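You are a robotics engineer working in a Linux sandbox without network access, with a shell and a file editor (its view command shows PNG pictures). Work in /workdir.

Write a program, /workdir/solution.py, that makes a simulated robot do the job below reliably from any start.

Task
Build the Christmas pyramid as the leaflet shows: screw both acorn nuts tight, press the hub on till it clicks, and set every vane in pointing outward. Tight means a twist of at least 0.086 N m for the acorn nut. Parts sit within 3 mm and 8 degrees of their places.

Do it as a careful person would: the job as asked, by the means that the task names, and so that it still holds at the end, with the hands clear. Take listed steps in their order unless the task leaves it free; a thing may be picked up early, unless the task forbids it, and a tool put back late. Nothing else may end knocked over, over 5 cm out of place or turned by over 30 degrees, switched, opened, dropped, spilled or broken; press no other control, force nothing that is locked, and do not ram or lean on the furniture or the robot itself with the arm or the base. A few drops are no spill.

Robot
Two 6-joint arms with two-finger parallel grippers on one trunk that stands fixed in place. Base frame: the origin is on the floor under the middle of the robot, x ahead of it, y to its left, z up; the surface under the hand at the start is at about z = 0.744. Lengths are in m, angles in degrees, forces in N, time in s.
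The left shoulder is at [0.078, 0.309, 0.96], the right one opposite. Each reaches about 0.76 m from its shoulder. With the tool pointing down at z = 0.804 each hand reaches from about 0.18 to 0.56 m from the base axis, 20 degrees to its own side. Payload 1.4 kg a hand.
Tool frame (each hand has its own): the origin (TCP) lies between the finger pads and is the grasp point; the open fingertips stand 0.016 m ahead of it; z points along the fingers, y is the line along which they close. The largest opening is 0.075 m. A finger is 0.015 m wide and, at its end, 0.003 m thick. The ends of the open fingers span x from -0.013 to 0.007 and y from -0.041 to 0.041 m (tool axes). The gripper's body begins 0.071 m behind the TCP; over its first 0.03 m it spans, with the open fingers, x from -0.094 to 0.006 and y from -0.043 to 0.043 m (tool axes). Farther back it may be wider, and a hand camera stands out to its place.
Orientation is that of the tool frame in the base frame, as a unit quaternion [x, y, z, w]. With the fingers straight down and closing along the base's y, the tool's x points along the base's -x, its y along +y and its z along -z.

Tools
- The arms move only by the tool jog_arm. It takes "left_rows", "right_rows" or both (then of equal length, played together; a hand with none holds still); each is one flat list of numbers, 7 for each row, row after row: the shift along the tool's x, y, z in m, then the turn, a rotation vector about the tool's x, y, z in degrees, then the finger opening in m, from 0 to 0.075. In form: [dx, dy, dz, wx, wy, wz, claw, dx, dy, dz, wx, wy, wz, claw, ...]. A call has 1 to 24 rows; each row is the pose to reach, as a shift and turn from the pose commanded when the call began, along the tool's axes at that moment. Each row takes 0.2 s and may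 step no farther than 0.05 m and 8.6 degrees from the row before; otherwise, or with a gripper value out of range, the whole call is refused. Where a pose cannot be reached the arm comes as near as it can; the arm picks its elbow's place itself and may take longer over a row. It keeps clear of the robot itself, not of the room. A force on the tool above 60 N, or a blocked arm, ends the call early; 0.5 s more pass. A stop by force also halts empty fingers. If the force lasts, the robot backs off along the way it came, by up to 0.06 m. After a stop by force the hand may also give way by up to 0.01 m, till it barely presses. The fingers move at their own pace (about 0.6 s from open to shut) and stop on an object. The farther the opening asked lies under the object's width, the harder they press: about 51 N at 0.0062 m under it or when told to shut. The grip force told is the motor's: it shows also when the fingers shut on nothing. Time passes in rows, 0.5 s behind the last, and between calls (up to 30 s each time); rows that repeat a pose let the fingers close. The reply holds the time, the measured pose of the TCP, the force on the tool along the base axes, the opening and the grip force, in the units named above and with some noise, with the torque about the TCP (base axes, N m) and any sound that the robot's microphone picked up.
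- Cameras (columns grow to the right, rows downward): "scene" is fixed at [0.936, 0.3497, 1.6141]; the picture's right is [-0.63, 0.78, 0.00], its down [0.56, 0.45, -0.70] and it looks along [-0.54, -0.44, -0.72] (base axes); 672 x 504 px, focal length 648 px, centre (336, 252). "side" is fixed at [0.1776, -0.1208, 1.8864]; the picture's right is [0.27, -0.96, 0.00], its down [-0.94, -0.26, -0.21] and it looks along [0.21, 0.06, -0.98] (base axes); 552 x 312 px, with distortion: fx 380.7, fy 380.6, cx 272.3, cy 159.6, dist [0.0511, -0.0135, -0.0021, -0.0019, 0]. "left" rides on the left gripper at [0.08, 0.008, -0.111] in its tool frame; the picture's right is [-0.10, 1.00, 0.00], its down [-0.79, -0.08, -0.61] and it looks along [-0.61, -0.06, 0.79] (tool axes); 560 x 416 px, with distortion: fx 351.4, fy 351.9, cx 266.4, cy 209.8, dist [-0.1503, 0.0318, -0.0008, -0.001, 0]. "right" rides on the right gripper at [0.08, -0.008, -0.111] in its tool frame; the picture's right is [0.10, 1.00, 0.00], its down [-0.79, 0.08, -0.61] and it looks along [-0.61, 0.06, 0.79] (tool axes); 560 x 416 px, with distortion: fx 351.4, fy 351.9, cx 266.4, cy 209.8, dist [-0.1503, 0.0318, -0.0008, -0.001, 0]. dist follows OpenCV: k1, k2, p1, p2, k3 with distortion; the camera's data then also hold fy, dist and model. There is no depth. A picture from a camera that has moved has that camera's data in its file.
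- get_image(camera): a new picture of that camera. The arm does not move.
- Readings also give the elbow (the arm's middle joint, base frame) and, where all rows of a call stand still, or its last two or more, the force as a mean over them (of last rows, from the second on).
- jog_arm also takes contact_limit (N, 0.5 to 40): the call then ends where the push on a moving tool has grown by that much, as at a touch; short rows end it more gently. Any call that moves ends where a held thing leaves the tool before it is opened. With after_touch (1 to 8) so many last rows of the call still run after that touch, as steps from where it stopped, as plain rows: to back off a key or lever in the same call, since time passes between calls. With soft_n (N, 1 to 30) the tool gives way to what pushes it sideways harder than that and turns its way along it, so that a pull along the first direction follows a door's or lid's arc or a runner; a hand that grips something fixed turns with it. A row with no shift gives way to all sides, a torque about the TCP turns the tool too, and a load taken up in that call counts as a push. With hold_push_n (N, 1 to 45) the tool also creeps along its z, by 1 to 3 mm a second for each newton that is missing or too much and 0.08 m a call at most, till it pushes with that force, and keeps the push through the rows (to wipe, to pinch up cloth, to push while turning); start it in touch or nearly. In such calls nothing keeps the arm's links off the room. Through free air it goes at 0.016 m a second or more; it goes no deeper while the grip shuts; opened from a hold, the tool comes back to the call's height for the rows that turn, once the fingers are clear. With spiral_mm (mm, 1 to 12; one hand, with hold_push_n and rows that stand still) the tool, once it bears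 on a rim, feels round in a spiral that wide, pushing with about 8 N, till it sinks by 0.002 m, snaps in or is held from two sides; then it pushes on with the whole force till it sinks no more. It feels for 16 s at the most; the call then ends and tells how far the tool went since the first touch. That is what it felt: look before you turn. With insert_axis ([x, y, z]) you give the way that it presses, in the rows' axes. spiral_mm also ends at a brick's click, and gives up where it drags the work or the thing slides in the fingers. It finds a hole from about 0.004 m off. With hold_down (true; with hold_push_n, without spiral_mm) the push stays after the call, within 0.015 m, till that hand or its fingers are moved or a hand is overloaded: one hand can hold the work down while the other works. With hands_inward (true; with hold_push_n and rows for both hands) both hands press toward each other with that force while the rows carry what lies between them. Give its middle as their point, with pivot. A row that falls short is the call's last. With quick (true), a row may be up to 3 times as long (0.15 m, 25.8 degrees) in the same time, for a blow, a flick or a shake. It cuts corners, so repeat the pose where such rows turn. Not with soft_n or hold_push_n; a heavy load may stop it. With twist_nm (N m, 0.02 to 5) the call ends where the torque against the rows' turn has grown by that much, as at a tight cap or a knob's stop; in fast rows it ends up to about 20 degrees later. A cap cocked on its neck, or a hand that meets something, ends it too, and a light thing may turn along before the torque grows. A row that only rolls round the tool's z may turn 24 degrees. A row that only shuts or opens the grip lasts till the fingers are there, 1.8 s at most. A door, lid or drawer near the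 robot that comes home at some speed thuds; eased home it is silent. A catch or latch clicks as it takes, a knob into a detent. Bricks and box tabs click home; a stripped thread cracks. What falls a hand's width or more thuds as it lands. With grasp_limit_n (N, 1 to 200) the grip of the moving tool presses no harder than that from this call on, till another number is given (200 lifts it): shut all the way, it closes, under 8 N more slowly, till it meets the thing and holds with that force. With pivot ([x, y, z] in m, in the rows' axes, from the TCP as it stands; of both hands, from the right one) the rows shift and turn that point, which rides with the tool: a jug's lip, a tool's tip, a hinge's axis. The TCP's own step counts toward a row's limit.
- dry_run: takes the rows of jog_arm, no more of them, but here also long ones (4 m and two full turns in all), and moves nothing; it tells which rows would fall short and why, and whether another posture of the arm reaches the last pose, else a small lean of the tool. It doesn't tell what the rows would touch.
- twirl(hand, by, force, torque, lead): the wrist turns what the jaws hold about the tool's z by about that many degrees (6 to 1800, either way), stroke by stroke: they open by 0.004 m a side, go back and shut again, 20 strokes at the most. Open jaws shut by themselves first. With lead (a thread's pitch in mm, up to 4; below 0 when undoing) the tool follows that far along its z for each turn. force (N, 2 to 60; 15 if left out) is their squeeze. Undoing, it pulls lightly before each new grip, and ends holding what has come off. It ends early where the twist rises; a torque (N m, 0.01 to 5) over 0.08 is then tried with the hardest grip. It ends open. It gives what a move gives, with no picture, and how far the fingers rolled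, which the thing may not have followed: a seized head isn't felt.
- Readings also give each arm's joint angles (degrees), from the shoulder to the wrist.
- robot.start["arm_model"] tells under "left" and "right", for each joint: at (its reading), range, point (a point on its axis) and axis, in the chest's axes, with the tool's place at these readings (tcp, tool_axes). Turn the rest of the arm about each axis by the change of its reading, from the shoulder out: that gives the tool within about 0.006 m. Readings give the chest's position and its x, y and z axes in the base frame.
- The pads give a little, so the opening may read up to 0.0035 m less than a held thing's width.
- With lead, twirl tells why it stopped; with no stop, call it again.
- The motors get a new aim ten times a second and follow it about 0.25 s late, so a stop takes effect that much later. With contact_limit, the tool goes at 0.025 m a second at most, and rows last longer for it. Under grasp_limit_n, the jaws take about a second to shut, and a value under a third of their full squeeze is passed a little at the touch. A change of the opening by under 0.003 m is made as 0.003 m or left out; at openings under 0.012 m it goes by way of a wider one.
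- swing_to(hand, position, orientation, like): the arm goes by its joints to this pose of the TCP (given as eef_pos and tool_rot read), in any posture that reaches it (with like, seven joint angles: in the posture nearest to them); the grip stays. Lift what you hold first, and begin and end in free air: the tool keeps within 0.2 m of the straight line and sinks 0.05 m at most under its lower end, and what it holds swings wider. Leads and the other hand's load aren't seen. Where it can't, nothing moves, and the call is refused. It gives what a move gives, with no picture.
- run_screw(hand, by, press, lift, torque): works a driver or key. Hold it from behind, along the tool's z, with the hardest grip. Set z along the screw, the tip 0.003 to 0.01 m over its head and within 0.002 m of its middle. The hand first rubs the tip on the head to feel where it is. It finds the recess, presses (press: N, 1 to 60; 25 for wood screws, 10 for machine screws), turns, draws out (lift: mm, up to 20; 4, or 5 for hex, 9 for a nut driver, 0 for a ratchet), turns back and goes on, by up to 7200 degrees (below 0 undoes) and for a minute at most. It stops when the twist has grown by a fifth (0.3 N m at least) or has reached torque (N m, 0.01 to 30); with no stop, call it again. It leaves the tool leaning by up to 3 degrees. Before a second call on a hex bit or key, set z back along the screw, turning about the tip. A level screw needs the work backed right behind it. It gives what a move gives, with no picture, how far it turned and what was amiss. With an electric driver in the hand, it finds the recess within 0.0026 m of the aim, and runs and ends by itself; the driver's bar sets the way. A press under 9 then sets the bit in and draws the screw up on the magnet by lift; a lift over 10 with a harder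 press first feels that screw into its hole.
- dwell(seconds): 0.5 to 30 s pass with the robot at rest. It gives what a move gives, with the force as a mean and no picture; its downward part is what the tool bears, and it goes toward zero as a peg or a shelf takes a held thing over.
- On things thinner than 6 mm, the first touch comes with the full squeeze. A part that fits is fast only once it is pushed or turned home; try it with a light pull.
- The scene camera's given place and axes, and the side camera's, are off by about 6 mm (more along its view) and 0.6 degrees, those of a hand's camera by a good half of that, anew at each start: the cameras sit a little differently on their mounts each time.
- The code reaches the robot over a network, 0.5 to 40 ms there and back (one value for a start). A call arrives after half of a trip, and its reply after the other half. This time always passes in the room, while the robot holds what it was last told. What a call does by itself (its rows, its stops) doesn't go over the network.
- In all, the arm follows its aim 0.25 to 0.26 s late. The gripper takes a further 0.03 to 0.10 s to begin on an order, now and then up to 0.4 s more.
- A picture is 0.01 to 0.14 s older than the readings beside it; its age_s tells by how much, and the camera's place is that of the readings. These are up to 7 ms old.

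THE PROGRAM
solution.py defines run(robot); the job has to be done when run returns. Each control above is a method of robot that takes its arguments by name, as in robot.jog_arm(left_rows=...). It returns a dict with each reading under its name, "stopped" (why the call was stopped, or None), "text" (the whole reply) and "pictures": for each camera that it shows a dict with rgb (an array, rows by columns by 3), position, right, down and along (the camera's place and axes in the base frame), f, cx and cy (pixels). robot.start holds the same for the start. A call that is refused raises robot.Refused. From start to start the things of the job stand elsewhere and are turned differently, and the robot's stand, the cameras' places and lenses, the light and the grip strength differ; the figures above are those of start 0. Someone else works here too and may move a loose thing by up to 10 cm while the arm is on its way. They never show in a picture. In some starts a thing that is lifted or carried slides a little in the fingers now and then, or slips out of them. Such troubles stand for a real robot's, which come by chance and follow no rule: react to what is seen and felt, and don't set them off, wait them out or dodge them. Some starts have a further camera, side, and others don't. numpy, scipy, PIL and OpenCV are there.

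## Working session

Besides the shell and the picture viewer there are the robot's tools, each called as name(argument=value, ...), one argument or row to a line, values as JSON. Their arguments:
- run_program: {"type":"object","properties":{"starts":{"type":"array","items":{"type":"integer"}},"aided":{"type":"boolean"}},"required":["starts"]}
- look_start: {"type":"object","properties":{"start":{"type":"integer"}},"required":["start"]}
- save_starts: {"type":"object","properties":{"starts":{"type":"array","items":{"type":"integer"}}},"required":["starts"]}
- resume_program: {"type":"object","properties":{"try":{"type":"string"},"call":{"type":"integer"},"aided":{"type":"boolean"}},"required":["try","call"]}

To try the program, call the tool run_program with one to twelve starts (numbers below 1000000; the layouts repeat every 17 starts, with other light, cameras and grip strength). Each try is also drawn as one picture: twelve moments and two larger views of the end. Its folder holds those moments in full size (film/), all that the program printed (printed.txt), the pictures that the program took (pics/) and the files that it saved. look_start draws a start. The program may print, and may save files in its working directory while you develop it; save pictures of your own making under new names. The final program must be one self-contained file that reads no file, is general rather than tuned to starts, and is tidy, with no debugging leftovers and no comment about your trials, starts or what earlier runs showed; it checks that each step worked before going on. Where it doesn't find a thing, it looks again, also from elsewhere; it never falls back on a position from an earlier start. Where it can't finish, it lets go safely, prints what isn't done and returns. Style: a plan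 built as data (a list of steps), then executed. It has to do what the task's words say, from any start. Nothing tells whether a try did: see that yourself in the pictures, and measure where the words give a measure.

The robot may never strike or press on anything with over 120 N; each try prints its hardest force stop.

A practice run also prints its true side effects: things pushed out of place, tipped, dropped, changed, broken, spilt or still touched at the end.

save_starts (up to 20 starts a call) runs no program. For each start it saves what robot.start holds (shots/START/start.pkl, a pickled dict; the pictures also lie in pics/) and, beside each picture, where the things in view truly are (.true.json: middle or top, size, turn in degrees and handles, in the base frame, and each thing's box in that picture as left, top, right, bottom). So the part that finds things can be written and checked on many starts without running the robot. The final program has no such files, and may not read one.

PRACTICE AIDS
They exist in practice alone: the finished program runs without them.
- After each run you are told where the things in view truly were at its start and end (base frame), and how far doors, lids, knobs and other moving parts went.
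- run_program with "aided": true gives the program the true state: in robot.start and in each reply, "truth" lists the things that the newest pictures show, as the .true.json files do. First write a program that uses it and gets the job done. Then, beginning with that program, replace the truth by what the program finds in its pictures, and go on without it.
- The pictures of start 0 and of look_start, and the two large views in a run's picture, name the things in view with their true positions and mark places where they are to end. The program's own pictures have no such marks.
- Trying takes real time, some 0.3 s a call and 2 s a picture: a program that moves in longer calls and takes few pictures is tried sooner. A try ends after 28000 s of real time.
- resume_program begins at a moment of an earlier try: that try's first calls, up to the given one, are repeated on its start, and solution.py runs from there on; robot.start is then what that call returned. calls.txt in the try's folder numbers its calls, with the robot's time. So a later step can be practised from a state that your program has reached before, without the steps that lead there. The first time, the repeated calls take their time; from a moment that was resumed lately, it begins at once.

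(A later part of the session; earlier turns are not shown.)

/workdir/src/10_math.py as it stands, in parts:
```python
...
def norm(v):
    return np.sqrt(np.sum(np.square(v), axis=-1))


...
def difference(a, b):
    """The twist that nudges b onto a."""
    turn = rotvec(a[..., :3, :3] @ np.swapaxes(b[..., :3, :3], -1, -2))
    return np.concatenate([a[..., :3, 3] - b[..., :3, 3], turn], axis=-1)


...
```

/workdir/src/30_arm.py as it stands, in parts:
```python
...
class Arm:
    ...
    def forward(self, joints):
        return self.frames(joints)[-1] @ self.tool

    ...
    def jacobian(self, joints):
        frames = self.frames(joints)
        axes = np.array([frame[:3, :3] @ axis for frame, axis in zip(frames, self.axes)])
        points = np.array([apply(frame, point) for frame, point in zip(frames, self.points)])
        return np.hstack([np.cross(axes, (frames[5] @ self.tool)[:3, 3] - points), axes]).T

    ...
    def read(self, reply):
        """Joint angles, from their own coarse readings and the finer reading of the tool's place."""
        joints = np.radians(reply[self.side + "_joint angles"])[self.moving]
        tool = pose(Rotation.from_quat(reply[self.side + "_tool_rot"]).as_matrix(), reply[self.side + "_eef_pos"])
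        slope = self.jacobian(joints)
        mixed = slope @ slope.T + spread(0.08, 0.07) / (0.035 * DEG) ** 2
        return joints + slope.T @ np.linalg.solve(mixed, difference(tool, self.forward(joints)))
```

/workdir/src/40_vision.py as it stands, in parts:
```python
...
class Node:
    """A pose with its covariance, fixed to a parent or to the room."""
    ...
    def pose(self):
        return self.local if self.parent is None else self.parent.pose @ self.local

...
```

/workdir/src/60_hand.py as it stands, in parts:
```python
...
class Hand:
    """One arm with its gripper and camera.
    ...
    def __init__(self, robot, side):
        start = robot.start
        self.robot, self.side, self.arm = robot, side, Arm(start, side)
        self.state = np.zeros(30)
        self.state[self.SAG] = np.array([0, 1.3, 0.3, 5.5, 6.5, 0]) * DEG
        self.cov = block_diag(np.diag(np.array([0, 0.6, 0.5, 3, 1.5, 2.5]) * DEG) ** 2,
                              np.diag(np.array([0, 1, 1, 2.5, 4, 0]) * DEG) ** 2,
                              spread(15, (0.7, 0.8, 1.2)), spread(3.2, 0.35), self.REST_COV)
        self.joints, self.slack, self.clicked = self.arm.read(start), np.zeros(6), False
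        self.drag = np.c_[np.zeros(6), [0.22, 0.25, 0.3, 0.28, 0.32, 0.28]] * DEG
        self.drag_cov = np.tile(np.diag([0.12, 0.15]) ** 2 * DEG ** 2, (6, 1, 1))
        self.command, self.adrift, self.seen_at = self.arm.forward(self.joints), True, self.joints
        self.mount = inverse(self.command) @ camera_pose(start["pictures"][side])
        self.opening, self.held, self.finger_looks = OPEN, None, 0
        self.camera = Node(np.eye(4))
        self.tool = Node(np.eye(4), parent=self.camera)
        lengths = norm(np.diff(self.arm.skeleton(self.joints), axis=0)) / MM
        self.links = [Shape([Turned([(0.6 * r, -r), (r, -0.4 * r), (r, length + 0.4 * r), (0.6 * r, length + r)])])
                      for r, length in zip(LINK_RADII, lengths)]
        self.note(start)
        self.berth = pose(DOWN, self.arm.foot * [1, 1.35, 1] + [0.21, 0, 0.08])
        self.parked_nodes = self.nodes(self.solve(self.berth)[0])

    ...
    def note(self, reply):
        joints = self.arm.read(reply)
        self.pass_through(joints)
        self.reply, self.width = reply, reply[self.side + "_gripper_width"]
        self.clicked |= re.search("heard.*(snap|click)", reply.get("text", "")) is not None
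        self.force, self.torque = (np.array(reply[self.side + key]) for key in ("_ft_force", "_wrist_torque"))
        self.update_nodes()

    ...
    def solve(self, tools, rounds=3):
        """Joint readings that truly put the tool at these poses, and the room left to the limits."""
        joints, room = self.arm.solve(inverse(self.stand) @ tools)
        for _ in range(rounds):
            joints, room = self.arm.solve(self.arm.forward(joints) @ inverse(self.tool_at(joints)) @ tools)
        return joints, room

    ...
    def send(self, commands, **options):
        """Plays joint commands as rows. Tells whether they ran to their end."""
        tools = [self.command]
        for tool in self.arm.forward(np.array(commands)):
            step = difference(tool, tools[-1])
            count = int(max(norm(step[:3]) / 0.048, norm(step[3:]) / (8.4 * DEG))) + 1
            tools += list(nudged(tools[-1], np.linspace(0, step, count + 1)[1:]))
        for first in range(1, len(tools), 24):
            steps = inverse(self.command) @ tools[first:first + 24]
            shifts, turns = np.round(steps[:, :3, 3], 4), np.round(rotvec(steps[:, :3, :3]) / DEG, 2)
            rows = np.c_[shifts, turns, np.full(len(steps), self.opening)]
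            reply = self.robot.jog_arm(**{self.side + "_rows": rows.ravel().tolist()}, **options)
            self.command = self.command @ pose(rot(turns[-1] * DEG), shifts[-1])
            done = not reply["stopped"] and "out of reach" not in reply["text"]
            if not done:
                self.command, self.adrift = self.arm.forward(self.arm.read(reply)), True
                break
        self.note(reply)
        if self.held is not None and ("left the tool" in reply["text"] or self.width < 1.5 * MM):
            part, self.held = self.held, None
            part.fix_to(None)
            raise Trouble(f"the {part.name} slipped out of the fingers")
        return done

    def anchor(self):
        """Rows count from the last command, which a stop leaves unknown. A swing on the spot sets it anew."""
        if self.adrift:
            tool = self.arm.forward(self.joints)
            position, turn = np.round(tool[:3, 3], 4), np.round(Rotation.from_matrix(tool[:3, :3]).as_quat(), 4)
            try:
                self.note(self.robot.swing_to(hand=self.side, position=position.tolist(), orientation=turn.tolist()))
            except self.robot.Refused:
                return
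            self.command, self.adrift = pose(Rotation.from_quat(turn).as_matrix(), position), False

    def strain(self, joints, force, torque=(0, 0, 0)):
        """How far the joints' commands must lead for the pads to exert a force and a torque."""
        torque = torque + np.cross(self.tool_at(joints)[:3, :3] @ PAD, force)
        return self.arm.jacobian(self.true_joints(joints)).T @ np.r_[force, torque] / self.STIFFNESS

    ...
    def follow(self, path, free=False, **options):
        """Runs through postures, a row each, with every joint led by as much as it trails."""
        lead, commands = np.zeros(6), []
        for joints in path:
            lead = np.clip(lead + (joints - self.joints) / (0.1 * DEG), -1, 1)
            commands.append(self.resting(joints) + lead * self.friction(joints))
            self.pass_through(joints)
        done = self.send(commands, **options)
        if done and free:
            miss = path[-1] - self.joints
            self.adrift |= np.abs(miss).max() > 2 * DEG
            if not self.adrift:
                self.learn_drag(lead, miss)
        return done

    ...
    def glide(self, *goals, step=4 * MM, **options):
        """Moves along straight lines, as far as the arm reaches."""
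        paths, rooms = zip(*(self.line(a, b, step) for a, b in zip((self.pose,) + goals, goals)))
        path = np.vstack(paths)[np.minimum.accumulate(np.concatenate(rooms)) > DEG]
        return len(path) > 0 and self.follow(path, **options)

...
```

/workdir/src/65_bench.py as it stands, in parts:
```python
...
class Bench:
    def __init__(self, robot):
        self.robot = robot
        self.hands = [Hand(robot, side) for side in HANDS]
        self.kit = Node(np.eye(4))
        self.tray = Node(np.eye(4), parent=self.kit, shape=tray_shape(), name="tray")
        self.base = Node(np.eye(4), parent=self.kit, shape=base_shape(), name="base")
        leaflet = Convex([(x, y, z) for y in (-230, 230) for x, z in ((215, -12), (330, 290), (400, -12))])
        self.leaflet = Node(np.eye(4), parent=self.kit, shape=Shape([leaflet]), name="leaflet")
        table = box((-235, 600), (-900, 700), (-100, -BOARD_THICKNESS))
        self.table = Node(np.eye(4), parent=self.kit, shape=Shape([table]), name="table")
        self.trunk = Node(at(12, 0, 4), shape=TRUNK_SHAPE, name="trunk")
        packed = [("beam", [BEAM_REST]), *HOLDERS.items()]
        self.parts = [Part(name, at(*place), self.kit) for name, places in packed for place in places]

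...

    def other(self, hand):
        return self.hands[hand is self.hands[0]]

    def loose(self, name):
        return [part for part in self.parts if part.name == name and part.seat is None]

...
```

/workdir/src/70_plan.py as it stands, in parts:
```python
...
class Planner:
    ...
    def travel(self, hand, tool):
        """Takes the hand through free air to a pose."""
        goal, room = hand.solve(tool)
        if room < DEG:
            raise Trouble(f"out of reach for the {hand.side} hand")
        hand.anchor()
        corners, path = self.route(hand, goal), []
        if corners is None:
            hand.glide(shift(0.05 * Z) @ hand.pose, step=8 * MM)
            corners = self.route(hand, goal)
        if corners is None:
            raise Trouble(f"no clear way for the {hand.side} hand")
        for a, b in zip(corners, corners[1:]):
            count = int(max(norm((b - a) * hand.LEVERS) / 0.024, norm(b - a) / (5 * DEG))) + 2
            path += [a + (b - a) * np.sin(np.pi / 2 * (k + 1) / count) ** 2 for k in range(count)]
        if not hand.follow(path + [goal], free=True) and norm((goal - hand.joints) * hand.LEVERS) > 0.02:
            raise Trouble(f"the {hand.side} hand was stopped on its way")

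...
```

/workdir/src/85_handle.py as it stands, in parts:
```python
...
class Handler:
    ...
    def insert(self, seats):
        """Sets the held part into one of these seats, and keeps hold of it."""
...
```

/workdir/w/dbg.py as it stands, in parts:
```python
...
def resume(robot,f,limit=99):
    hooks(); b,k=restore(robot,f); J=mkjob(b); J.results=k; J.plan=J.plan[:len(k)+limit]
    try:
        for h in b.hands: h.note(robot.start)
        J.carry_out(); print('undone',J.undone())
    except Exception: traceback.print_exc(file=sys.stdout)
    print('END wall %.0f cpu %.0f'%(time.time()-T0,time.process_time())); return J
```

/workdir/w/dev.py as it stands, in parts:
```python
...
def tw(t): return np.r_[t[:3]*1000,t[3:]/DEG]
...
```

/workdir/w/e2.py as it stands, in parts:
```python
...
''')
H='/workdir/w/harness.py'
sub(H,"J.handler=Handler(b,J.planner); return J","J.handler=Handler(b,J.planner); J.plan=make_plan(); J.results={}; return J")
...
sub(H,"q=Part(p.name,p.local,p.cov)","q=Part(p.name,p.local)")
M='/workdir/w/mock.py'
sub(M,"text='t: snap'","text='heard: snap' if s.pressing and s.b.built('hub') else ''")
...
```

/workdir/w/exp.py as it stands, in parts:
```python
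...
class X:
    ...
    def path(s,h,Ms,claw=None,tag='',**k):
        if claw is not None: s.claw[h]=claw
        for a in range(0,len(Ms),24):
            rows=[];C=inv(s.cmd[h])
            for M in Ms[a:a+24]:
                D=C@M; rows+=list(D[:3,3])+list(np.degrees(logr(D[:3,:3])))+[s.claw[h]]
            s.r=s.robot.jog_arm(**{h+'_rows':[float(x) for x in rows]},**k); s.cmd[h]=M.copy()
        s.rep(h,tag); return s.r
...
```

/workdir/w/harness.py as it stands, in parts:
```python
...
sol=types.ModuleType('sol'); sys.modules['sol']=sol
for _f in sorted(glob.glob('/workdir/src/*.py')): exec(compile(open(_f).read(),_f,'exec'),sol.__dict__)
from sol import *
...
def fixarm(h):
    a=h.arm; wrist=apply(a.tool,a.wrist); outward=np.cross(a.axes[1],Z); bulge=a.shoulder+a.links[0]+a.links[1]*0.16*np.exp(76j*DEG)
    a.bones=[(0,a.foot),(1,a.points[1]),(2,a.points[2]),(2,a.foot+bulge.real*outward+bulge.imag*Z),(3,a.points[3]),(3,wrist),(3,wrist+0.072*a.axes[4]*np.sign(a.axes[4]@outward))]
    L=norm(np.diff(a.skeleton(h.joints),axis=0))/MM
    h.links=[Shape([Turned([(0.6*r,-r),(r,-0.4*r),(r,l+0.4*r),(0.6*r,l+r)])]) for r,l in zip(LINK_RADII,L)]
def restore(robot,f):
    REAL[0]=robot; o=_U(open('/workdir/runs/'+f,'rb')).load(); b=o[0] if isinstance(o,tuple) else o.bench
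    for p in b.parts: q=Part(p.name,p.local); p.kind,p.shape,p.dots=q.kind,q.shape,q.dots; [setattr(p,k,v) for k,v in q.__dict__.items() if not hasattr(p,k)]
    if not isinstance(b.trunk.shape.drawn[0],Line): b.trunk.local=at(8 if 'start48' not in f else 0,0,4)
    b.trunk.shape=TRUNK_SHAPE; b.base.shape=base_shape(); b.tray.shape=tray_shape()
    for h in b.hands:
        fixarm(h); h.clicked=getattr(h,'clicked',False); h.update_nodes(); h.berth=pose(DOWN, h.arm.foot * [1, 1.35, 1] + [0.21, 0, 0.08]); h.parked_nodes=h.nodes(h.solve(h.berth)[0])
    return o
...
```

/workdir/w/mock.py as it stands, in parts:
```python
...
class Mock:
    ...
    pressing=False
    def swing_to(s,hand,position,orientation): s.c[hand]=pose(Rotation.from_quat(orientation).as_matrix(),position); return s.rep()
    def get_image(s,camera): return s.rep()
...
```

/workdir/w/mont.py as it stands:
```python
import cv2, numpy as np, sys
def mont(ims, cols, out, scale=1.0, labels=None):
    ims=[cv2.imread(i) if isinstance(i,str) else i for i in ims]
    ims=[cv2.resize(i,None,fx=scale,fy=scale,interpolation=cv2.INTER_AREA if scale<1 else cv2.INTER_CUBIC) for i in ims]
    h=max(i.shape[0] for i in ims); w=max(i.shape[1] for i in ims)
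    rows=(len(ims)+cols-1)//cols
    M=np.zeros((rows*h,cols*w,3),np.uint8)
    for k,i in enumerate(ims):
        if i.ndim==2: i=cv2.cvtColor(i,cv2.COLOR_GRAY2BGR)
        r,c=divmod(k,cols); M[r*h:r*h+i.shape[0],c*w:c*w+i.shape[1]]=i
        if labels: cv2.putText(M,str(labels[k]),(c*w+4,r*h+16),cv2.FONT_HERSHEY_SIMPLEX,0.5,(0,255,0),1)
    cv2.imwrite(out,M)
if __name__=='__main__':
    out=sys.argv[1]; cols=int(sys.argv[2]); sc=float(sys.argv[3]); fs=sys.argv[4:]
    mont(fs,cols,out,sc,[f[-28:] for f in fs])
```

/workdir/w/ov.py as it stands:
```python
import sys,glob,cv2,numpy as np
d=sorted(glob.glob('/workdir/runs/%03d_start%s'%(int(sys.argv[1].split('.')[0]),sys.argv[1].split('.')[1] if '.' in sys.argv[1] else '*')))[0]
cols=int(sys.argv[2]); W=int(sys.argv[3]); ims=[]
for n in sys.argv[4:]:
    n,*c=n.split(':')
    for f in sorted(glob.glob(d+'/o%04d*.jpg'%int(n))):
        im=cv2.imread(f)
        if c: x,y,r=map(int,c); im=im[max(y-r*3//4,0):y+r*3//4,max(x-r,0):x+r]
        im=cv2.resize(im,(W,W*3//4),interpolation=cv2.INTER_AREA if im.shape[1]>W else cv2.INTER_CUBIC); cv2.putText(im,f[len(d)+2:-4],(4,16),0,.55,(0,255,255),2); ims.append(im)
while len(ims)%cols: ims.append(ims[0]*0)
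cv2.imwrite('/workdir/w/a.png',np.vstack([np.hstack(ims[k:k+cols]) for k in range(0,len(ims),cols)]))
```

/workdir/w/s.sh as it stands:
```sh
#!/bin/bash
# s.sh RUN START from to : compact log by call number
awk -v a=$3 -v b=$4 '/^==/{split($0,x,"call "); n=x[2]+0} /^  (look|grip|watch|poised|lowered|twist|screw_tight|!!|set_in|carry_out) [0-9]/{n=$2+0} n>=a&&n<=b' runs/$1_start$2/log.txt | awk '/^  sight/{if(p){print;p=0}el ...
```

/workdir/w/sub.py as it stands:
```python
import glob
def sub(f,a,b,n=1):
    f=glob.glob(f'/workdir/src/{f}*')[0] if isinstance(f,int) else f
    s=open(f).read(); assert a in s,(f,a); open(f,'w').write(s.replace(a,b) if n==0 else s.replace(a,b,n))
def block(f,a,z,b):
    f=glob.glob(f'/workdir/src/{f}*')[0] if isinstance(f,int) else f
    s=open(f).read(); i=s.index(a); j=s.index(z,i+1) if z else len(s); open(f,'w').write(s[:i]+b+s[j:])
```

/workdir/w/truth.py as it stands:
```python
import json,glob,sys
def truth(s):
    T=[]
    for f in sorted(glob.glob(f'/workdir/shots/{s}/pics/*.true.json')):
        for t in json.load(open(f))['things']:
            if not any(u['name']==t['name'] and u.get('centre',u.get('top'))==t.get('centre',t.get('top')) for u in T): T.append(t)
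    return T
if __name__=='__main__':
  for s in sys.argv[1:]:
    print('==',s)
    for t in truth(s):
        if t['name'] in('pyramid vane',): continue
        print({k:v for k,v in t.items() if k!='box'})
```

```bash
cd /workdir/w && cat > t50.py <<'E'
from harness import *
import re
run,side=sys.argv[1:3]; k=side=='R'
for f in sorted(glob.glob(f'/workdir/runs/{run}/ck_*.pkl'),key=lambda f:int(re.findall(r'\d+',f)[-1])):
    b,R=restore(None,f[14:]); h=b.hands[k]; qc=h.arm.solve(h.command[None])[0][0]
    print(f.split('_')[-1][:-4],'A' if h.adrift else ' ',np.round(h.joints/DEG).astype(int),'cmd-q',np.round((qc-h.joints)/DEG,1),'bias',np.round(h.drag[:,0]/DEG,1),'fr',np.round(h.drag[:,1]/DEG,1))
E
python t50.py 038_start55 L | sed -E 's/ +/ /g'; python t50.py 038_start53 R | tail -12| sed -E 's/ +/ /g'
```

```text
26 [-21 1 100 81 92 -20] cmd-q [-0.5 -0.1 0.2 0.4 -0.1 -0.3] bias [-0.1 0. -0.1 0.1 -0. -0.1] fr [0.2 0.3 0.3 0.2 0.2 0.2]
81 [ 42 38 103 -19 88 0] cmd-q [-0.2 -0.9 0.3 -0.4 -0.4 -0.5] bias [-0. -0.1 -0.2 -0.1 0. -0. ] fr [0.2 0.3 0.3 0.3 0.2 0.3]
104 [ 58 56 63 33 135 54] cmd-q [ 0.2 -1.3 1. -0.1 0.7 0.4] bias [-0. -0.1 -0.2 -0.1 -0. -0. ] fr [0.2 0.3 0.3 0.3 0.3 0.3]
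139 [ 28 53 72 19 51 -27] cmd-q [-0.2 -0.9 0.1 0.7 -0.7 -0.6] bias [-0. -0. -0.2 0. -0.1 -0. ] fr [0.2 0.3 0.2 0.2 0.3 0.3]
166 [ 15 48 68 43 50 -51] cmd-q [ 0.2 0.8 -0.4 -0.4 -0.4 -0.1] bias [-0. 0. -0.2 -0. -0. -0. ] fr [0.2 0.3 0.2 0.2 0.3 0.3]
190 [-21 1 100 81 92 -20] cmd-q [-0.2 -0.3 -0.8 0.4 0.2 -0.4] bias [ 0. 0. -0.2 0. 0. -0. ] fr [0.2 0.3 0.3 0.3 0.3 0.3]
219 [ 35 24 119 -7 91 8] cmd-q [ 0.2 0.5 0.2 -0.4 0.1 0.3] bias [ 0. 0. -0.1 -0. 0.1 0. ] fr [0.2 0.3 0.3 0.3 0.3 0.3]
259 [ 54 64 46 43 106 29] cmd-q [ 0.1 -1.2 0.6 0. 0.4 0.5] bias [ 0. -0. -0.3 0.2 0. 0. ] fr [0.2 0.2 0.1 0.2 0.3 0.3]
283 [ 57 62 54 62 113 -93] cmd-q [ 0.1 -1.1 0.1 0. 0.3 0.4] bias [ 0. -0.1 -0.2 0.2 0. -0. ] fr [0.2 0.2 0.1 0.2 0.3 0.3]
310 [ 53 50 61 22 108 16] cmd-q [ 0.3 -0.9 0.3 -0.3 0.5 0.3] bias [ 0. -0.1 0.3 -0.2 0.1 -0. ] fr [0.2 0.2 0.1 0.3 0.3 0.3]
334 [38 46 54 52 94 8] cmd-q [ 0.3 -1. 0.4 0.5 0.4 0.5] bias [ 0. -0.1 0.1 -0.1 0. 0. ] fr [0.2 0.3 0.2 0.3 0.3 0.3]
341 [-21 1 100 81 92 -20] cmd-q [-0.3 -0.4 0.3 0.5 0. -0.1] bias [-0. -0. 0.1 -0. -0.1 0. ] fr [0.2 0.3 0.2 0.3 0.3 0.3]
370 [ 54 18 89 32 112 31] cmd-q [-0.2 0.7 0.2 -0.3 -0.2 -0.1] bias [-0. -0. 0.1 0. -0. 0.1] fr [0.2 0.3 0.2 0.3 0.3 0.2]
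397 [-21 1 100 81 92 -20] cmd-q [-0.3 -0.3 0.3 0.5 0.1 -0.4] bias [-0. 0. 0.1 -0. -0. 0. ] fr [0.2 0.2 0.1 0.3 0.3 0.3]
491 [-21 1 100 81 92 -20] cmd-q [-0.3 -0.3 0.3 0.5 0.1 -0.4] bias [-0. 0. 0.1 -0. -0. 0. ] fr [0.2 0.2 0.1 0.3 0.3 0.3]
617 [ 10 29 119 -5 100 10] cmd-q [ 0.2 -0.9 0.5 0.4 0.4 0.3] bias [-0. -0.2 0.4 -0. -0. 0.1] fr [0.2 0.2 0. 0.3 0.3 0.3]
644 [ 31 58 31 70 65 -43] cmd-q [-0.4 -0.2 -1.9 1.4 -0.7 -0.6] bias [ 0. -0.1 0.2 -0. -0. 0. ] fr [0.2 0.2 0.1 0.3 0.3 0.3]
768 [-21 2 99 81 92 -20] cmd-q [-0.3 -0.5 0.2 0.4 0.3 0.1] bias [ 0. -0.1 0.2 -0. -0. 0. ] fr [0.2 0.2 0.1 0.3 0.3 0.3]
790 [ 20 34 61 62 51 -47] cmd-q [-0.1 0.1 0.6 -0.7 -0.1 0.1] bias [-0. -0.2 0.3 -0. 0. 0.1] fr [0.2 0.1 0. 0.3 0.3 0.3]
816 [ 18 42 46 69 51 -46] cmd-q [-0.2 0.2 0.6 -0.2 -0. -0. ] bias [-0.1 -0.2 0.3 0.1 0.1 0.1] fr [0.2 0.2 0. 0.4 0.3 0.3]
841 [39 13 80 53 90 8] cmd-q [ 0. 0.3 -0.5 0. 0.3 0.6] bias [-0.1 -0.2 0.2 0.1 0.2 0.2] fr [0.2 0.2 0. 0.4 0.3 0.3]
875 [ 30 30 56 64 73 -18] cmd-q [-0. 0.5 0.1 0. 0. 0.2] bias [-0.1 -0.2 0.2 0.2 0.2 0.1] fr [0.2 0.2 0. 0.4 0.3 0.3]
908 [ 18 42 44 70 52 -46] cmd-q [-0.1 0.3 0.3 -0.1 -0.2 -0.1] bias [-0.2 -0.2 0.2 0.2 0.2 0.1] fr [0.2 0.2 0. 0.4 0.3 0.3]
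943 [ 18 41 47 68 51 -46] cmd-q [-0. 0.3 0.3 -0.3 -0.2 -0.2] bias [-0.2 -0.3 0.3 0.2 0.2 0.1] fr [0.2 0.2 0. 0.4 0.3 0.3]
979 [ 18 42 46 69 52 -46] cmd-q [-0.1 -0.2 1.5 -1. -0.1 -0.1] bias [-0.2 -0.4 0.4 0.1 0.2 0.1] fr [0.2 0.2 0. 0.4 0.3 0.3]
496 [-20 4 97 83 92 -25] cmd-q [-0.1 0.4 -0.6 0.5 -0.2 0. ] bias [ 0. 0. -0.2 0. 0.1 -0. ] fr [0.2 0.2 0.3 0.4 0.3 0.2]
519 [-20 4 97 83 92 -25] cmd-q [-0.2 0.8 -1.2 0.9 0.2 0.3] bias [-0. 0.1 -0.3 0.1 0. 0. ] fr [0.2 0.2 0.3 0.4 0.3 0.2]
715 [-20 4 97 83 92 -25] cmd-q [-0.2 0.8 -1.2 0.9 0.2 0.3] bias [-0. 0.1 -0.3 0.1 0. 0. ] fr [0.2 0.2 0.3 0.4 0.3 0.2]
740 [ 19 -2 91 67 69 -36] cmd-q [-0.6 0.8 -1.8 0.6 -0.6 -0.4] bias [-0.1 0.2 -0.4 0.2 -0. -0. ] fr [0.1 0.1 0.3 0.3 0.3 0.2]
754 [-20 4 98 83 92 -25] cmd-q [-0.4 1.1 -0.9 1.2 0.6 0.4] bias [-0.1 0.3 -0.5 0.3 0. 0. ] fr [0.1 0.2 0.3 0.4 0.4 0.3]
892 [ 26 31 109 12 106 16] cmd-q [ 0.2 -0.8 0.4 0.7 0.3 0.4] bias [-0.1 0.2 -0.3 0.2 -0. 0. ] fr [0.1 0.2 0.4 0.4 0.3 0.3]
926 [ 42 42 51 55 100 9] cmd-q [ 0.4 -0.8 0. 0.6 0.8 0.4] bias [-0.1 -0.1 -0.2 0.2 0. 0. ] fr [0.1 0.2 0.3 0.4 0.4 0.3]
952 [ 23 12 82 60 72 -28] cmd-q [ 0.1 0.6 -0.8 -0.3 -0.4 0.1] bias [-0. -0. -0.3 0.1 0. 0.1] fr [0.1 0.2 0.3 0.4 0.4 0.3]
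988 [ 33 43 56 54 55 -46] cmd-q [-0.2 -1. -0.1 0.2 -0.6 -0.5] bias [-0. -0.1 -0.1 0. -0. 0.1] fr [0.1 0.2 0.3 0.4 0.4 0.3]
1040 [ 39 42 52 55 82 -17] cmd-q [-0.2 -0.6 -0.3 0.8 -0.3 -0.3] bias [-0. -0.2 0.3 -0.2 -0. 0.1] fr [0.1 0.2 0.3 0.5 0.3 0.3]
1107 [ 39 42 51 55 82 -18] cmd-q [-0.2 -0.7 0.2 0.5 -0.5 -0.3] bias [-0. -0.1 -0.1 0.1 0. -0. ] fr [0.2 0.3 0.3 0.4 0.3 0.3]
1181 [ 39 42 53 54 82 -17] cmd-q [-0.3 -0.4 -0.6 1.3 -0.5 -0.5] bias [-0. -0.1 0. 0.1 -0. 0. ] fr [0.2 0.4 0.4 0.5 0.3 0.3]
```

```bash
cd /workdir && grep -n -v "jog_arm\|get_image" runs/038_start55/calls.txt | awk '{printf "%s ", $0}' | cut -c1-900; echo; grep -n -v "jog_arm\|get_image" runs/038_start53/calls.txt | awk '{printf "%s ", $0}' | cut -c1-900; echo; grep '!!' runs/038_start55/log.txt runs/038_start53/log.txt | cut -c15-200; cat src/30_arm.py
```

```text
1:1 2.6 s swing_to 3:3 5.3 s swing_to 476:476 1095.4 s swing_to 611:611 1336.3 s swing_to 714:714 1595.2 s swing_to 758:758 1652.5 s swing_to 

1:1 2.8 s swing_to 3:3 6.0 s swing_to 483:483 1144.0 s swing_to 576:576 1356.0 s swing_to 614:614 1399.3 s swing_to 663:663 1471.5 s swing_to 701:701 1514.8 s swing_to 872:872 1851.0 s swing_to 

55/log.txt:  !! 474 jog_arm ['stopped in row 18 (right hand): the torque grew by the amount asked; the commanded pose is now the measured one']
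55/log.txt:  !! 712 jog_arm ['stopped in row 9 (right hand): the torque grew by the amount asked; the commanded pose is now the measured one']
55/log.txt:  !! 756 jog_arm ['stopped in row 7 (right hand): the torque grew by the amount asked; the commanded pose is now the measured one']
55/log.txt:  !! 784 jog_arm ['heard: snap']
53/log.txt:  !! 481 jog_arm ['stopped in row 23 (left hand): the torque grew by the amount asked; the commanded pose is now the measured one']
53/log.txt:  !! 574 jog_arm ['stopped in row 5 (left hand): the torque grew by the amount asked; the commanded pose is now the measured one']
53/log.txt:  !! 612 jog_arm ['stopped in row 10 (left hand): the torque grew by the amount asked; the commanded pose is now the measured one']
53/log.txt:  !! 661 jog_arm ['stopped in row 9 (left hand): the torque grew by the amount asked; the commanded pose is now the measured one']
53/log.txt:  !! 699 jog_arm ['stopped in row 6 (left hand): the torque grew by the amount asked; the commanded pose is now the measured one']
53/log.txt:  !! 750 jog_arm ['heard: snap']


# ---------------------------------------------------------------------------
# The arm: a turning foot, three joints in one plane, and a two-joint wrist.
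# ---------------------------------------------------------------------------

class Arm:
    """Forward and inverse kinematics from robot.start["arm_model"]."""

    def __init__(self, start, side):
        model, self.side = start["arm_model"][side], side
        chest = pose(np.array(start["chest axes"]).T, start["chest position"])
        self.moving = [k for k, (low, high) in enumerate(model["range"]) if high > low]
        self.at = np.radians(model["at"])[self.moving]
        self.limits = np.radians(model["range"])[self.moving]
        self.points = apply(chest, np.array(model["point"])[self.moving])
        self.axes = unit(np.array(model["axis"])[self.moving] @ chest[:3, :3].T)
        self.crosses = [np.cross(np.eye(3), axis) for axis in self.axes]
        self.tool = chest @ pose(Rotation.from_matrix(np.array(model["tool_axes"]).T).as_matrix(), model["tcp"])
        self.foot = self.points[0]
        wrist = self.points[5] + self.axes[5] * (self.axes[5] @ (self.points[4] - self.points[5]))
        self.wrist = apply(inverse(self.tool), wrist)
        outward = np.cross(self.axes[1], Z)
        self.bearing = heading(outward)
        chain = np.vstack([self.points[1:4], wrist]) - self.foot
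        flat = chain @ outward + 1j * chain[:, 2]
        self.shoulder, self.links = flat[0], np.diff(flat)
        bulge = flat[1] + self.links[1] * 0.16 * np.exp(76j * DEG)
        self.bones = [(0, self.foot), (1, self.points[1]), (2, self.points[2]),
                      (2, self.foot + bulge.real * outward + bulge.imag * Z), (3, self.points[3]), (3, wrist),
                      (3, wrist + 0.072 * self.axes[4] * np.sign(self.axes[4] @ outward))]
        self.limits[2, 0] = self.at[2] + np.angle(self.links[1] / self.links[0]) + 8 * DEG

    def frames(self, joints):
        """How each link has moved from the model's posture."""
        moved, result = np.eye(4), []
        for k in range(6):
            angle, cross = (joints[..., k] - self.at[k])[..., None, None], self.crosses[k]
            turn = np.eye(3) + np.sin(angle) * cross + (1 - np.cos(angle)) * (cross @ cross)
            moved = moved @ pose(turn, self.points[k] - turn @ self.points[k])
            result.append(moved)
        return result

    def forward(self, joints):
        return self.frames(joints)[-1] @ self.tool

    def skeleton(self, joints):
        """Foot, shoulder, elbow, both ends of the forearm, the wrist's centre and the motor that juts out from it."""
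        frames = self.frames(joints)
        return np.stack([apply(frames[link], point) for link, point in self.bones], axis=-2)

    def jacobian(self, joints):
        frames = self.frames(joints)
        axes = np.array([frame[:3, :3] @ axis for frame, axis in zip(frames, self.axes)])
        points = np.array([apply(frame, point) for frame, point in zip(frames, self.points)])
        return np.hstack([np.cross(axes, (frames[5] @ self.tool)[:3, 3] - points), axes]).T

    def solve(self, tools):
        """Joint angles for tool poses, and the angle left to the nearest limit (below 0: out of reach)."""
        wrist = apply(tools, self.wrist) - self.foot
        outward = unit(wrist * [1, 1, 0])
        across = np.cross(Z, outward)
        ahead = tools[..., :3, 2]
        last = np.sum(ahead * outward, axis=-1) + 1j * ahead[..., 2]
        last = last / np.maximum(np.abs(last), 1e-9) * abs(self.links[2])
        span = np.sum(wrist * outward, axis=-1) + 1j * wrist[..., 2] - last - self.shoulder
        upper, fore = np.abs(self.links[:2])
        cosine = (np.abs(span) ** 2 - upper ** 2 - fore ** 2) / (2 * upper * fore)
        bend = np.exp(-1j * np.arccos(np.clip(cosine, -1, 1)))
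        first = span / (upper + fore * bend)
        pitch = [-np.angle(now / then) for now, then in zip((first, first * bend, last), self.links)]
        sway = np.arcsin(np.clip(np.sum(ahead * across, axis=-1), -1, 1)) - np.arcsin(self.tool[:3, 2] @ self.axes[1])
        sway = sway * np.sign(np.cross(self.axes[4], self.tool[:3, 2]) @ self.axes[1])
        turn = wrapped(heading(outward) - self.bearing) * self.axes[0, 2]
        joints = self.at + np.stack([turn, pitch[0], pitch[1] - pitch[0], pitch[2] - pitch[1], sway, 0 * sway], axis=-1)
        rest = inverse(self.forward(joints)) @ tools
        roll = heading(rest[..., :3, 0]) * np.sign(self.axes[5] @ self.tool[:3, 2])
        joints[..., 5] = wrapped(joints[..., 5] + roll)
        room = np.minimum(joints - self.limits[:, 0], self.limits[:, 1] - joints).min(axis=-1)
        return joints, np.where(cosine > 1, np.minimum(room, 0) + 1 - cosine, room)

    def read(self, reply):
        """Joint angles, from their own coarse readings and the finer reading of the tool's place."""
        joints = np.radians(reply[self.side + "_joint angles"])[self.moving]
        tool = pose(Rotation.from_quat(reply[self.side + "_tool_rot"]).as_matrix(), reply[self.side + "_eef_pos"])
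        slope = self.jacobian(joints)
        mixed = slope @ slope.T + spread(0.08, 0.07) / (0.035 * DEG) ** 2
        return joints + slope.T @ np.linalg.solve(mixed, difference(tool, self.forward(joints)))
```

```bash
cd /workdir && cat >> w/dbg.py <<'E'
def trace():
    S=Hand.send
    def send(s,commands,**k):
        r=S(s,commands,**k); d=tw(difference(s.arm.forward(s.joints),s.command))
        print('   >',s.robot.n,s.side[0],sys._getframe(3).f_code.co_name,len(commands),np.round(s.joints/DEG).astype(int),np.round((commands[-1]-s.joints)/DEG,1),np.round(d[:3],1),'A' if s.adrift else ''); return r
    Hand.send=send
E
cat > solution.py <<'E'
import sys; sys.path.insert(0,'/workdir/w')
import dbg
from harness import *
def run(robot):
    dbg.trace(); P=Handler.poise
    def poise(s,t):
        P(s,t); h=s.hold.hand
        for k in range(3):
            h.adrift=True; h.anchor(); print('ANCHOR',np.round(tw(difference(h.arm.forward(h.joints),h.command)),1)); P(s,t)
        raise KeyError
    Handler.poise=poise
    dbg.resume(robot,'038_start55/ck_491.pkl',1)
E
```

```text
(no output)
```

resume_program(
  try="038_start55",
  call=491,
)

```text
start 55: the program ran to its end; ended at 1169 s after 29 calls; force stops 0; side effects: py nut1 is still touched; picture: runs/039_start55/film.png
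truly, at the start (base frame, m): carousel with spindle middle [0.574, 0.069, 0.833], turned -76.0 degrees; turned angel middle [0.535, 0.187, 0.778], turned -119.0 degrees; turned spruce middle [0.564, 0.237, 0.779], turned -79.0 degrees; turned pillar middle [0.601, 0.181, 0.827], turned -91.0 degrees; turned pillar middle [0.602, 0.241, 0.827], turned -91.0 degrees; cross beam middle [0.346, -0.113, 0.767], turned -91.0 degrees; pyramid vane middle [0.552, -0.298, 0.78], turned -1.0 degrees; pyramid vane middle [0.55, -0.378, 0.78], turned -1.0 degrees; pyramid vane middle [0.549, -0.458, 0.78], turned -1.0 degrees; pyramid vane middle [0.402, -0.294, 0.78], turned -1.0 degrees; pyramid vane middle [0.4, -0.374, 0.78], turned -1.0 degrees; pyramid vane middle [0.399, -0.454, 0.78], turned -1.0 degrees; wax tea light middle [0.339, 0.043, 0.762], turned -13.0 degrees; wax tea light middle [0.323, 0.116, 0.759], turned -1.0 degrees; wax tea light middle [0.421, 0.225, 0.762], turned 128.0 degrees; wax tea light middle [0.411, 0.295, 0.758], turned -102.0 degrees
truly, at the end (base frame, m): carousel with spindle middle [0.505, -0.117, 0.854], turned -24.0 degrees; turned angel middle [0.517, -0.088, 0.802], turned -121.0 degrees; turned spruce middle [0.492, -0.145, 0.803], turned -59.0 degrees; turned pillar middle [0.503, -0.191, 0.831], turned -95.0 degrees; turned pillar middle [0.506, -0.043, 0.831], turned -91.0 degrees; cross beam middle [0.504, -0.117, 0.889], turned 89.0 degrees; pyramid vane middle [0.552, -0.298, 0.78], turned -1.0 degrees; pyramid vane middle [0.55, -0.378, 0.78], turned -1.0 degrees; pyramid vane middle [0.549, -0.458, 0.78], turned -1.0 degrees; pyramid vane middle [0.402, -0.294, 0.78], turned -1.0 degrees; pyramid vane middle [0.4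, -0.374, 0.78], turned -1.0 degrees; pyramid vane middle [0.399, -0.454, 0.78], turned -1.0 degrees; wax tea light middle [0.568, -0.169, 0.774], turned -69.0 degrees; wax tea light middle [0.572, -0.067, 0.774], turned -156.0 degrees; wax tea light middle [0.438, -0.166, 0.774], turned 46.0 degrees; wax tea light middle [0.44, -0.064, 0.774], turned -160.0 degrees
```

```bash
cd /workdir && grep '^   >\|ANCH\|poised\|grip' runs/039_start55/log.txt | sed -E 's/ +/ /g' | cut -c1-130
```

```text
 choose take nut L pose 0 grip 0 yaw 0 lean 35 cost 1.7
 > 492 r travel 18 [-22 1 100 80 91 -24] [-0.2 -0.3 0.1 0.2 0.4 0.4] [ 1.9 0.8 -1.2] 
 > 493 l travel 20 [ -3 45 86 41 57 -72] [ 0.1 0.1 0.7 -0.2 -0.5 -0.3] [3.9 2.4 3.1] 
 > 495 l glide 9 [ -1 48 85 38 57 -71] [ 0.2 0. 1.6 -1. 0.3 0.3] [6.3 0.7 6.4] 
 > 496 l glide 4 [ 0 49 86 37 57 -70] [ 0.1 0.2 1.6 -0.6 0.1 -0.1] [8.4 0.6 7.8] 
 > 497 l g 7 [ -1 49 84 37 57 -70] [-0. -0.3 1.4 -0.4 -0.1 0. ] [6.1 0.1 3.5] 
 grip 497 [10.5 -0.1 6.2 -0. -1.1 0.2] w 22.0 g 16.3 F [ 0.9 -0.6 -0.1] T [-0.02 -0.01 -0.04]
 > 498 l glide 8 [ 0 47 82 42 57 -70] [-0.1 -1.4 0.6 0.2 -0. 0. ] [ 0.6 -0.6 -7.9] 
 > 500 l travel 32 [ 41 56 34 62 113 35] [ 0.5 -1.1 2.8 -1.2 0.1 0.8] [5. 1.8 4.1] 
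 > 501 r travel 16 [ 3 17 93 50 49 -55] [ 0. 0.4 -0.1 -0.1 -0.6 -0.4] [-0.6 -1.5 1.1] 
 > 504 l glide 6 [ 41 59 28 65 113 35] [ 0.4 -1.9 3.9 -1.7 -0.1 0.7] [5. 1.2 1.5] A
 > 505 l glide 6 [ 41 60 27 66 113 35] [ 0.4 -2.9 4.8 -2.3 -0.1 0.6] [ 4.9 2.1 -4.2] A
 > 506 l glide 6 [ 41 60 30 65 113 35] [ 0.4 -2. 2.2 -0.8 -0.1 0.6] [ 4. 2.2 -7.6] A
 > 507 l glide 7 [ 41 59 29 65 113 35] [ 0.4 -1.8 3.3 -1.4 -0.1 0.5] [ 4.7 1.6 -0.9] A
 > 508 l glide 6 [ 41 59 29 65 113 35] [ 0.4 -1.9 3.5 -1.3 -0.1 0.6] [ 5.4 1.1 -0. ] A
 > 509 l glide 6 [ 41 60 29 65 113 35] [ 0.3 -2. 3. -1.2 -0.2 0.6] [ 4.5 1.5 -4.1] A
 > 510 l glide 6 [ 41 60 29 65 113 35] [ 0.4 -2. 3.3 -1.3 -0.1 0.6] [ 4.9 1.5 -2.4] A
ANCHOR [-0.2 0.8 -0.4 0.2 0.2 0.1]
 > 512 l glide 6 [ 42 58 33 64 112 36] [ 0.1 -0.3 -0.6 0.2 0. 0.4] [-0.2 2.2 -5.7] 
 > 513 l glide 6 [ 42 58 32 64 112 36] [ 0.2 -0.3 -0.3 0.3 0.2 0.4] [ 0.9 1.4 -4.3] 
 > 514 l glide 5 [ 42 58 32 64 112 36] [ 0.2 -0.7 0. -0.1 0.2 0.4] [ 0.4 1.5 -6.8] 
ANCHOR [ 0.5 0.6 -0.7 0.1 0.1 0. ]
 > 516 l glide 7 [ 42 58 32 64 112 36] [ 0.1 0. -0.7 0.2 0.2 0.2] [-0.6 1.7 -3.7] 
 > 517 l glide 5 [ 42 58 32 64 113 36] [ 0.1 -0.5 -0.3 -0. 0. -0. ] [-0.5 1.6 -6.2] 
 > 518 l glide 6 [ 42 58 32 64 112 36] [ 0.1 -0.4 -0.2 0.1 0. 0.2] [-0. 1. -4.7] 
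ANCHOR [-0.9 0.3 -0.3 0.2 0.2 -0. ]
 > 520 l glide 5 [ 42 58 31 65 112 36] [ 0. -0.5 0.7 -0.6 0.2 0.2] [-0.3 0.5 -1.4] 
```

```bash
cd /workdir/w && cat > /tmp/e.py <<'E'
import sys,re,glob; sys.path.insert(0,'/workdir/w')
from sub import *
sub(60,"""                self.command, self.adrift = self.arm.forward(self.arm.read(reply)), True
""","""                self.command = self.arm.forward(self.arm.read(reply))
                self.adrift = self.partner.adrift = True
""")
sub(60,"self.opening, self.held, self.finger_looks = OPEN, None, 0","self.opening, self.held, self.partner, self.finger_looks = OPEN, None, None, 0")
block(60,"    def anchor(self):","    def strain(",'''    def anchor(self):
        """Rows count from the last command, which any stop leaves unknown. A swing on the spot sets it anew."""
        if self.adrift:
            tool, like = self.arm.forward(self.joints), list(self.reply[self.side + "_joint angles"])
            position, turn = np.round(tool[:3, 3], 4), np.round(Rotation.from_matrix(tool[:3, :3]).as_quat(), 4)
            with contextlib.suppress(self.robot.Refused):
                self.note(self.robot.swing_to(hand=self.side, position=position.tolist(), orientation=turn.tolist(),
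                                              like=like))
                self.command, self.adrift = pose(Rotation.from_quat(turn).as_matrix(), position), False

''')
sub(60,"""            self.adrift |= np.abs(miss).max() > 2 * DEG
""","""            self.adrift |= np.abs(miss).max() > 2 * DEG or norm(self.arm.jacobian(self.joints)[:3] @ miss) > 4 * MM
""")
sub(60,'''as far as the arm reaches."""
''','''as far as the arm reaches."""
        self.anchor()
''')
sub(85,"""        hand.anchor()
""","")
sub(65,"""        self.kit = Node(np.eye(4))
""","""        self.hands[0].partner, self.hands[1].partner = self.hands[::-1]
        self.kit = Node(np.eye(4))
""")
block(65,"    def other(self, hand):","    def loose(","")
for f in glob.glob('/workdir/src/*.py'):
    s=open(f).read(); s=re.sub(r"(?:self\.)?bench\.other\(([\w.]+)\)",r"\1.partner",s); open(f,'w').write(s)
sub('/workdir/w/harness.py',"    for h in b.hands:\n        fixarm(h);","    b.hands[0].partner,b.hands[1].partner=b.hands[::-1]\n    for h in b.hands:\n        fixarm(h);")
sub('/workdir/w/mock.py',"def swing_to(s,hand,position,orientation)","def swing_to(s,hand,position,orientation,like)")
E
python /tmp/e.py; grep -n "other(" ../src/*.py; cd ..; export X='look.*q 0.[5-9]\|follow' W=100; echo 66; bash w/s.sh 038 66 132 175;  echo 56; bash w/s.sh 038 56 161 205; echo 58;  bash w/s.sh 038 58 114 185 | tail -22
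```

```text
66
 still_there angel q 0.79 122 [0.1 -0.1 -0.2 -0.5 0.3 0] 0.82/56 0.74/66
== set in tea light attempt 0 call 132 t 304
 choose take tea light R pose 0 grip 0 yaw 150 lean 42 cost 3.1
 pick tea light q 0.75 137 [-2. 0.6 0.2 0.2 -1.2 2.4]
 grip 140 [-0.7 -2.2 -2.7 -0.3 0.2 -0.1] w 37.3
 watch 144 2 angle 100 dist 312
 sight tea light q 0.83 155 [-3.7 0.7 1.3 -2.3 -7.1 2.7] 0.75/48 0.76/107
 poised 150 [-0.2 0 0.3 -0.1 0 -0.1]
 lowered 153 False [4.3 2.2 4.8 0.5 -0.7 0] w 37.1
 sight tea light q 0.84 153 [-0.5 0.1 0.7 0 -0.2 0] 0.77/46 0.75/107
 poised 159 [0.3 0.1 0.9 0 0 0]
 lowered 162 False [2.7 1.3 4.8 0.4 -0.7 0.2] w 37.1
 sight tea light q 0.87 147 [-0.2 0.1 0.1 0 -0.2 0] 0.77/40 0.76/107
 poised 168 [0.2 0.6 -0.5 0.2 0 -0.1]
 lowered 171 False [2.5 2. 4.1 0.7 -0.5 0.1] w 37.1
 sight tea light q 0.87 147 [0 -0.1 -0.1 0.2 0 -0.2] 0.79/40 0.74/107
56
 examine 0.81 tea light [64. -51. 12.] tilt 0
== set in tea light attempt 0 call 161 t 415
 choose take tea light L pose 1 grip 0 yaw 30 lean -21 cost 1.6
 pick tea light q 0.86 79 [-0.3 0.5 -0.3 0 0.1 -0.1]
 grip 167 [8.5 0 0.2 -0.3 -0.7 0.6] w 37.0
 watch 171 2 angle 69 dist 314
 sight tea light q 0.79 173 [-1.5 -0.1 -0.6 0.3 -2.8 0.2] 0.61/57 0.77/116
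 poised 180 [2.8 0.2 -2.2 0 0.1 0.2]
 lowered 184 False [6.5 -3. 6.4 -1.3 -0.3 0.1] w 36.8
 sight tea light q 0.79 175 [-0.2 -0.3 0.3 0.8 -0.3 0.5] 0.56/59 0.83/116
 poised 194 [3.1 0.8 -1.4 0.1 0.2 0.3]
 lowered 198 False [8.6 -2.6 5.6 -1. -0.7 0.2] w 36.8
 sight tea light q 0.77 177 [0 0 0.1 0.1 0.1 0.1] 0.54/61 0.81/116
58
 grip 140 [-0.5 -0.3 -0.4 0 0.4 0.2] w 23.0
 watch 146 2 angle 57 dist 320
 sight angel q 0.83 140 [0.8 -0.3 -2.3 2.2 0 1.] 0.88/54 0.80/86
 poised 151 [-0.4 0.3 -0.9 0 0 0]
 lowered 153 True [-0.5 -0.2 1.3 -0.2 0 -0.1] w 23.0
 sight angel q 0.74 126 [0.3 -0.2 -0.3 0.3 -0.2 0.1] 0.86/40 0.66/86
 SITS NOT [-0.4 -1.2 3.1 -1.3 -1. 0]
 sight angel q 0.82 146 [0.1 -0.1 0 0.2 0.2 0.1] 0.85/59 0.78/87
 poised 159 [-0.1 0 0.7 0 -0.2 0]
 lowered 161 True [-0.2 -0.1 1.8 0 -0.2 0] w 23.0
 sight angel q 0.74 126 [-0.1 0.1 -0.1 -0.3 -0.1 -0.1] 0.88/40 0.68/86
 SITS NOT [-0.2 -0.8 3.4 -1.1 -2.1 0]
 sight angel q 0.81 143 [0.1 -0.2 0.2 0.4 0.1 0.2] 0.87/57 0.77/86
 poised 169 [-0.3 0.2 -0.1 0 0.1 0]
 lowered 171 True [0.7 0.2 1.9 0.1 -0.3 0] w 23.0
 sight angel q 0.75 127 [0.1 -0.2 -0.3 0.1 -0.2 0] 0.88/40 0.67/87
 SITS NOT [-0.5 -0.5 3.9 -1.3 -2. 0]
 sight angel q 0.80 146 [-0.3 0.2 0.4 -0.2 0.2 0] 0.83/59 0.77/87
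 poised 181 [0.2 0.1 -0.3 0 -0.2 0]
 lowered 183 True [0.6 -0.1 1.3 -0.1 -0.2 -0.1] w 23.0
 sight angel q 0.75 128 [0.2 -0.1 -0.5 0.1 -0.3 0] 0.91/41 0.67/87
 SITS NOT [0.2 -0.8 3.8 -1.2 -2.1 0]
```

```bash
cd /workdir; export X='look.*q 0.[5-9]\|follow\|poised' W=100; bash w/s.sh 038 58 114 140; echo ...; bash w/s.sh 038 58 215 275; echo 66; bash w/s.sh 038 66 205 262; cd w; python ov.py 38.58 3 460 155 156 137; cp a.png b.png;  python ov.py 38.66 3 460 137 155 156; python -c "
import cv2,numpy as np
cv2.imwrite('a.png',np.vstack([cv2.imread('b.png'),cv2.imread('a.png')]))"
```

```text
 still_there spruce q 0.71 162 [-0.1 -0.2 0.1 -0.3 0.2 0] 0.80/57 0.65/105
== set in angel attempt 0 call 114 t 275
 choose take angel L pose 0 grip 0 yaw 0 lean -164 cost inf
 choose take angel L pose 0 grip 0 yaw 0 lean -100 cost 0.6
 choose stopover angel L pose 47 grip 0 yaw 180 lean 68 cost 5.5
 pick angel q 0.84 151 [-0.6 0.2 0.2 -0.3 0.1 -0.2]
 grip 122 [0.9 -0.2 -0.8 0 0.1 0.3] w 23.5
 put_down [-146. 322. 3.] [0 -0.29 0.96]
 sight angel q 0.68 172 [-0.1 -0.2 -1.9 0.2 0.6 -0.8]
 inspect angel [-146. 322. 3.] tilt 17
 examine 0.85 angel [-145. 323. 1.] tilt 0
 choose take angel R pose 0 grip 0 yaw 300 lean -14 cost 1.8
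 pick angel q 0.80 69 [0 -0.5 -0.1 -0.1 -0.5 0.3]
 grip 140 [-0.5 -0.3 -0.4 0 0.4 0.2] w 23.0
...
 sight angel q 0.74 129 [0.2 -0.1 -0.5 0.2 -0.3 0.1] 0.87/43 0.65/86
 SITS NOT [0.5 -0.8 3.5 -1.1 -1.4 0]
 sight angel q 0.81 145 [0.2 -0.1 0.4 0.1 0.7 0] 0.80/60 0.78/85
 lowered 225 True [0.9 -0.3 1.7 -0.1 0 -0.1] w 23.0
 sight angel q 0.74 127 [-0.2 0.1 -0.3 -0.1 -0.8 0] 0.88/44 0.67/83
 SITS NOT [0.3 -1. 3.8 -1.7 -2.4 0]
set in angel: the angel does not go in
 put_down [-145. 322. 1.] [-0.01 0 1.]
 sight angel q 0.84 87 [0.4 0.2 -0.4 -0.1 0.2 0]
== set in angel attempt 1 call 236 t 515
 inspect angel [-145. 322. 1.] tilt 0
 examine 0.83 angel [-147. 324. 1.] tilt 0
 choose take angel R pose 0 grip 0 yaw 75 lean -7 cost 2.2
 pick angel q 0.85 83 [0.4 -0.1 -0.1 -0.1 0 0]
 grip 249 [-0.1 -0.1 -0.9 0 0 0.1] w 23.5
 watch 254 2 angle 53 dist 320
 sight angel q 0.80 150 [-0.3 0.2 -0.1 -0.3 -0.5 -0.1] 0.87/55 0.75/95
 lowered 262 True [1.1 -0.1 -0.2 -0.2 -0.2 0] w 23.2
 sight angel q 0.77 129 [-0.8 -0.1 0.7 0.3 -0.3 0.1] 0.82/42 0.73/87
 sits [0.6 -0.9 0.1 -0.5 -1. 0]
 still_there angel q 0.81 149 [0.1 0.1 0.1 0.3 -0.1 0] 0.87/58 0.73/91
== set in tea light attempt 0 call 268 t 588
 choose take tea light R pose 0 grip 0 yaw 165 lean 0 cost 1.0
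 pick tea light q 0.75 129 [0.6 -0.2 0.1 0.8 -0.6 0.1]
66
 lowered 206 False [2.9 1. 3.9 0.2 -0.4 0] w 37.1
 sight tea light q 0.87 150 [-0.1 -0.1 0.1 0.2 -0.2 -0.2] 0.81/44 0.78/106
 lowered 214 False [2.6 0.3 3.8 0.5 -0.6 -0.1] w 37.1
set in tea light: the tea light does not go in
 put_down [-187. 239. -4.] [-0.49 -0.04 0.87]
 sight tea light q 0.80 104 [-1.5 0.3 2.3 -0.2 1.1 -0.2]
== set in tea light attempt 1 call 222 t 499
 inspect tea light [-187. 239. -4.] tilt 29
 examine 0.81 tea light [-194. 237. -6.] tilt 21
 choose take tea light R pose 0 grip 0 yaw 150 lean 42 cost 3.1
 pick tea light q 0.83 138 [-1.8 0.5 -0.3 0.7 0.2 2.1]
 grip 235 [0.6 0.4 1.6 0.1 0 0.1] w 36.8
 watch 239 2 angle 100 dist 314
 sight tea light q 0.82 155 [-0.6 0.2 -2.3 -0.1 -0.5 0.1] 0.76/42 0.72/113
 lowered 249 True [-0.3 0.5 0.6 0 0.1 0.1] w 36.6
 sight tea light q 0.89 88 [0.3 0 -0.2 0.1 0.2 -0.1] 0.91/21 0.89/67
 sits [0 0.7 2. -0.2 0 0]
 still_there tea light q 0.88 140 [0 0.3 -0.5 0.1 -0.3 0] 0.87/43 0.85/97
== set in tea light attempt 0 call 255 t 572
 choose take tea light L pose 0 grip 0 yaw 105 lean 21 cost 2.0
 pick tea light q 0.78 136 [0.2 -0.1 0 0.8 -0.2 0.4]
```

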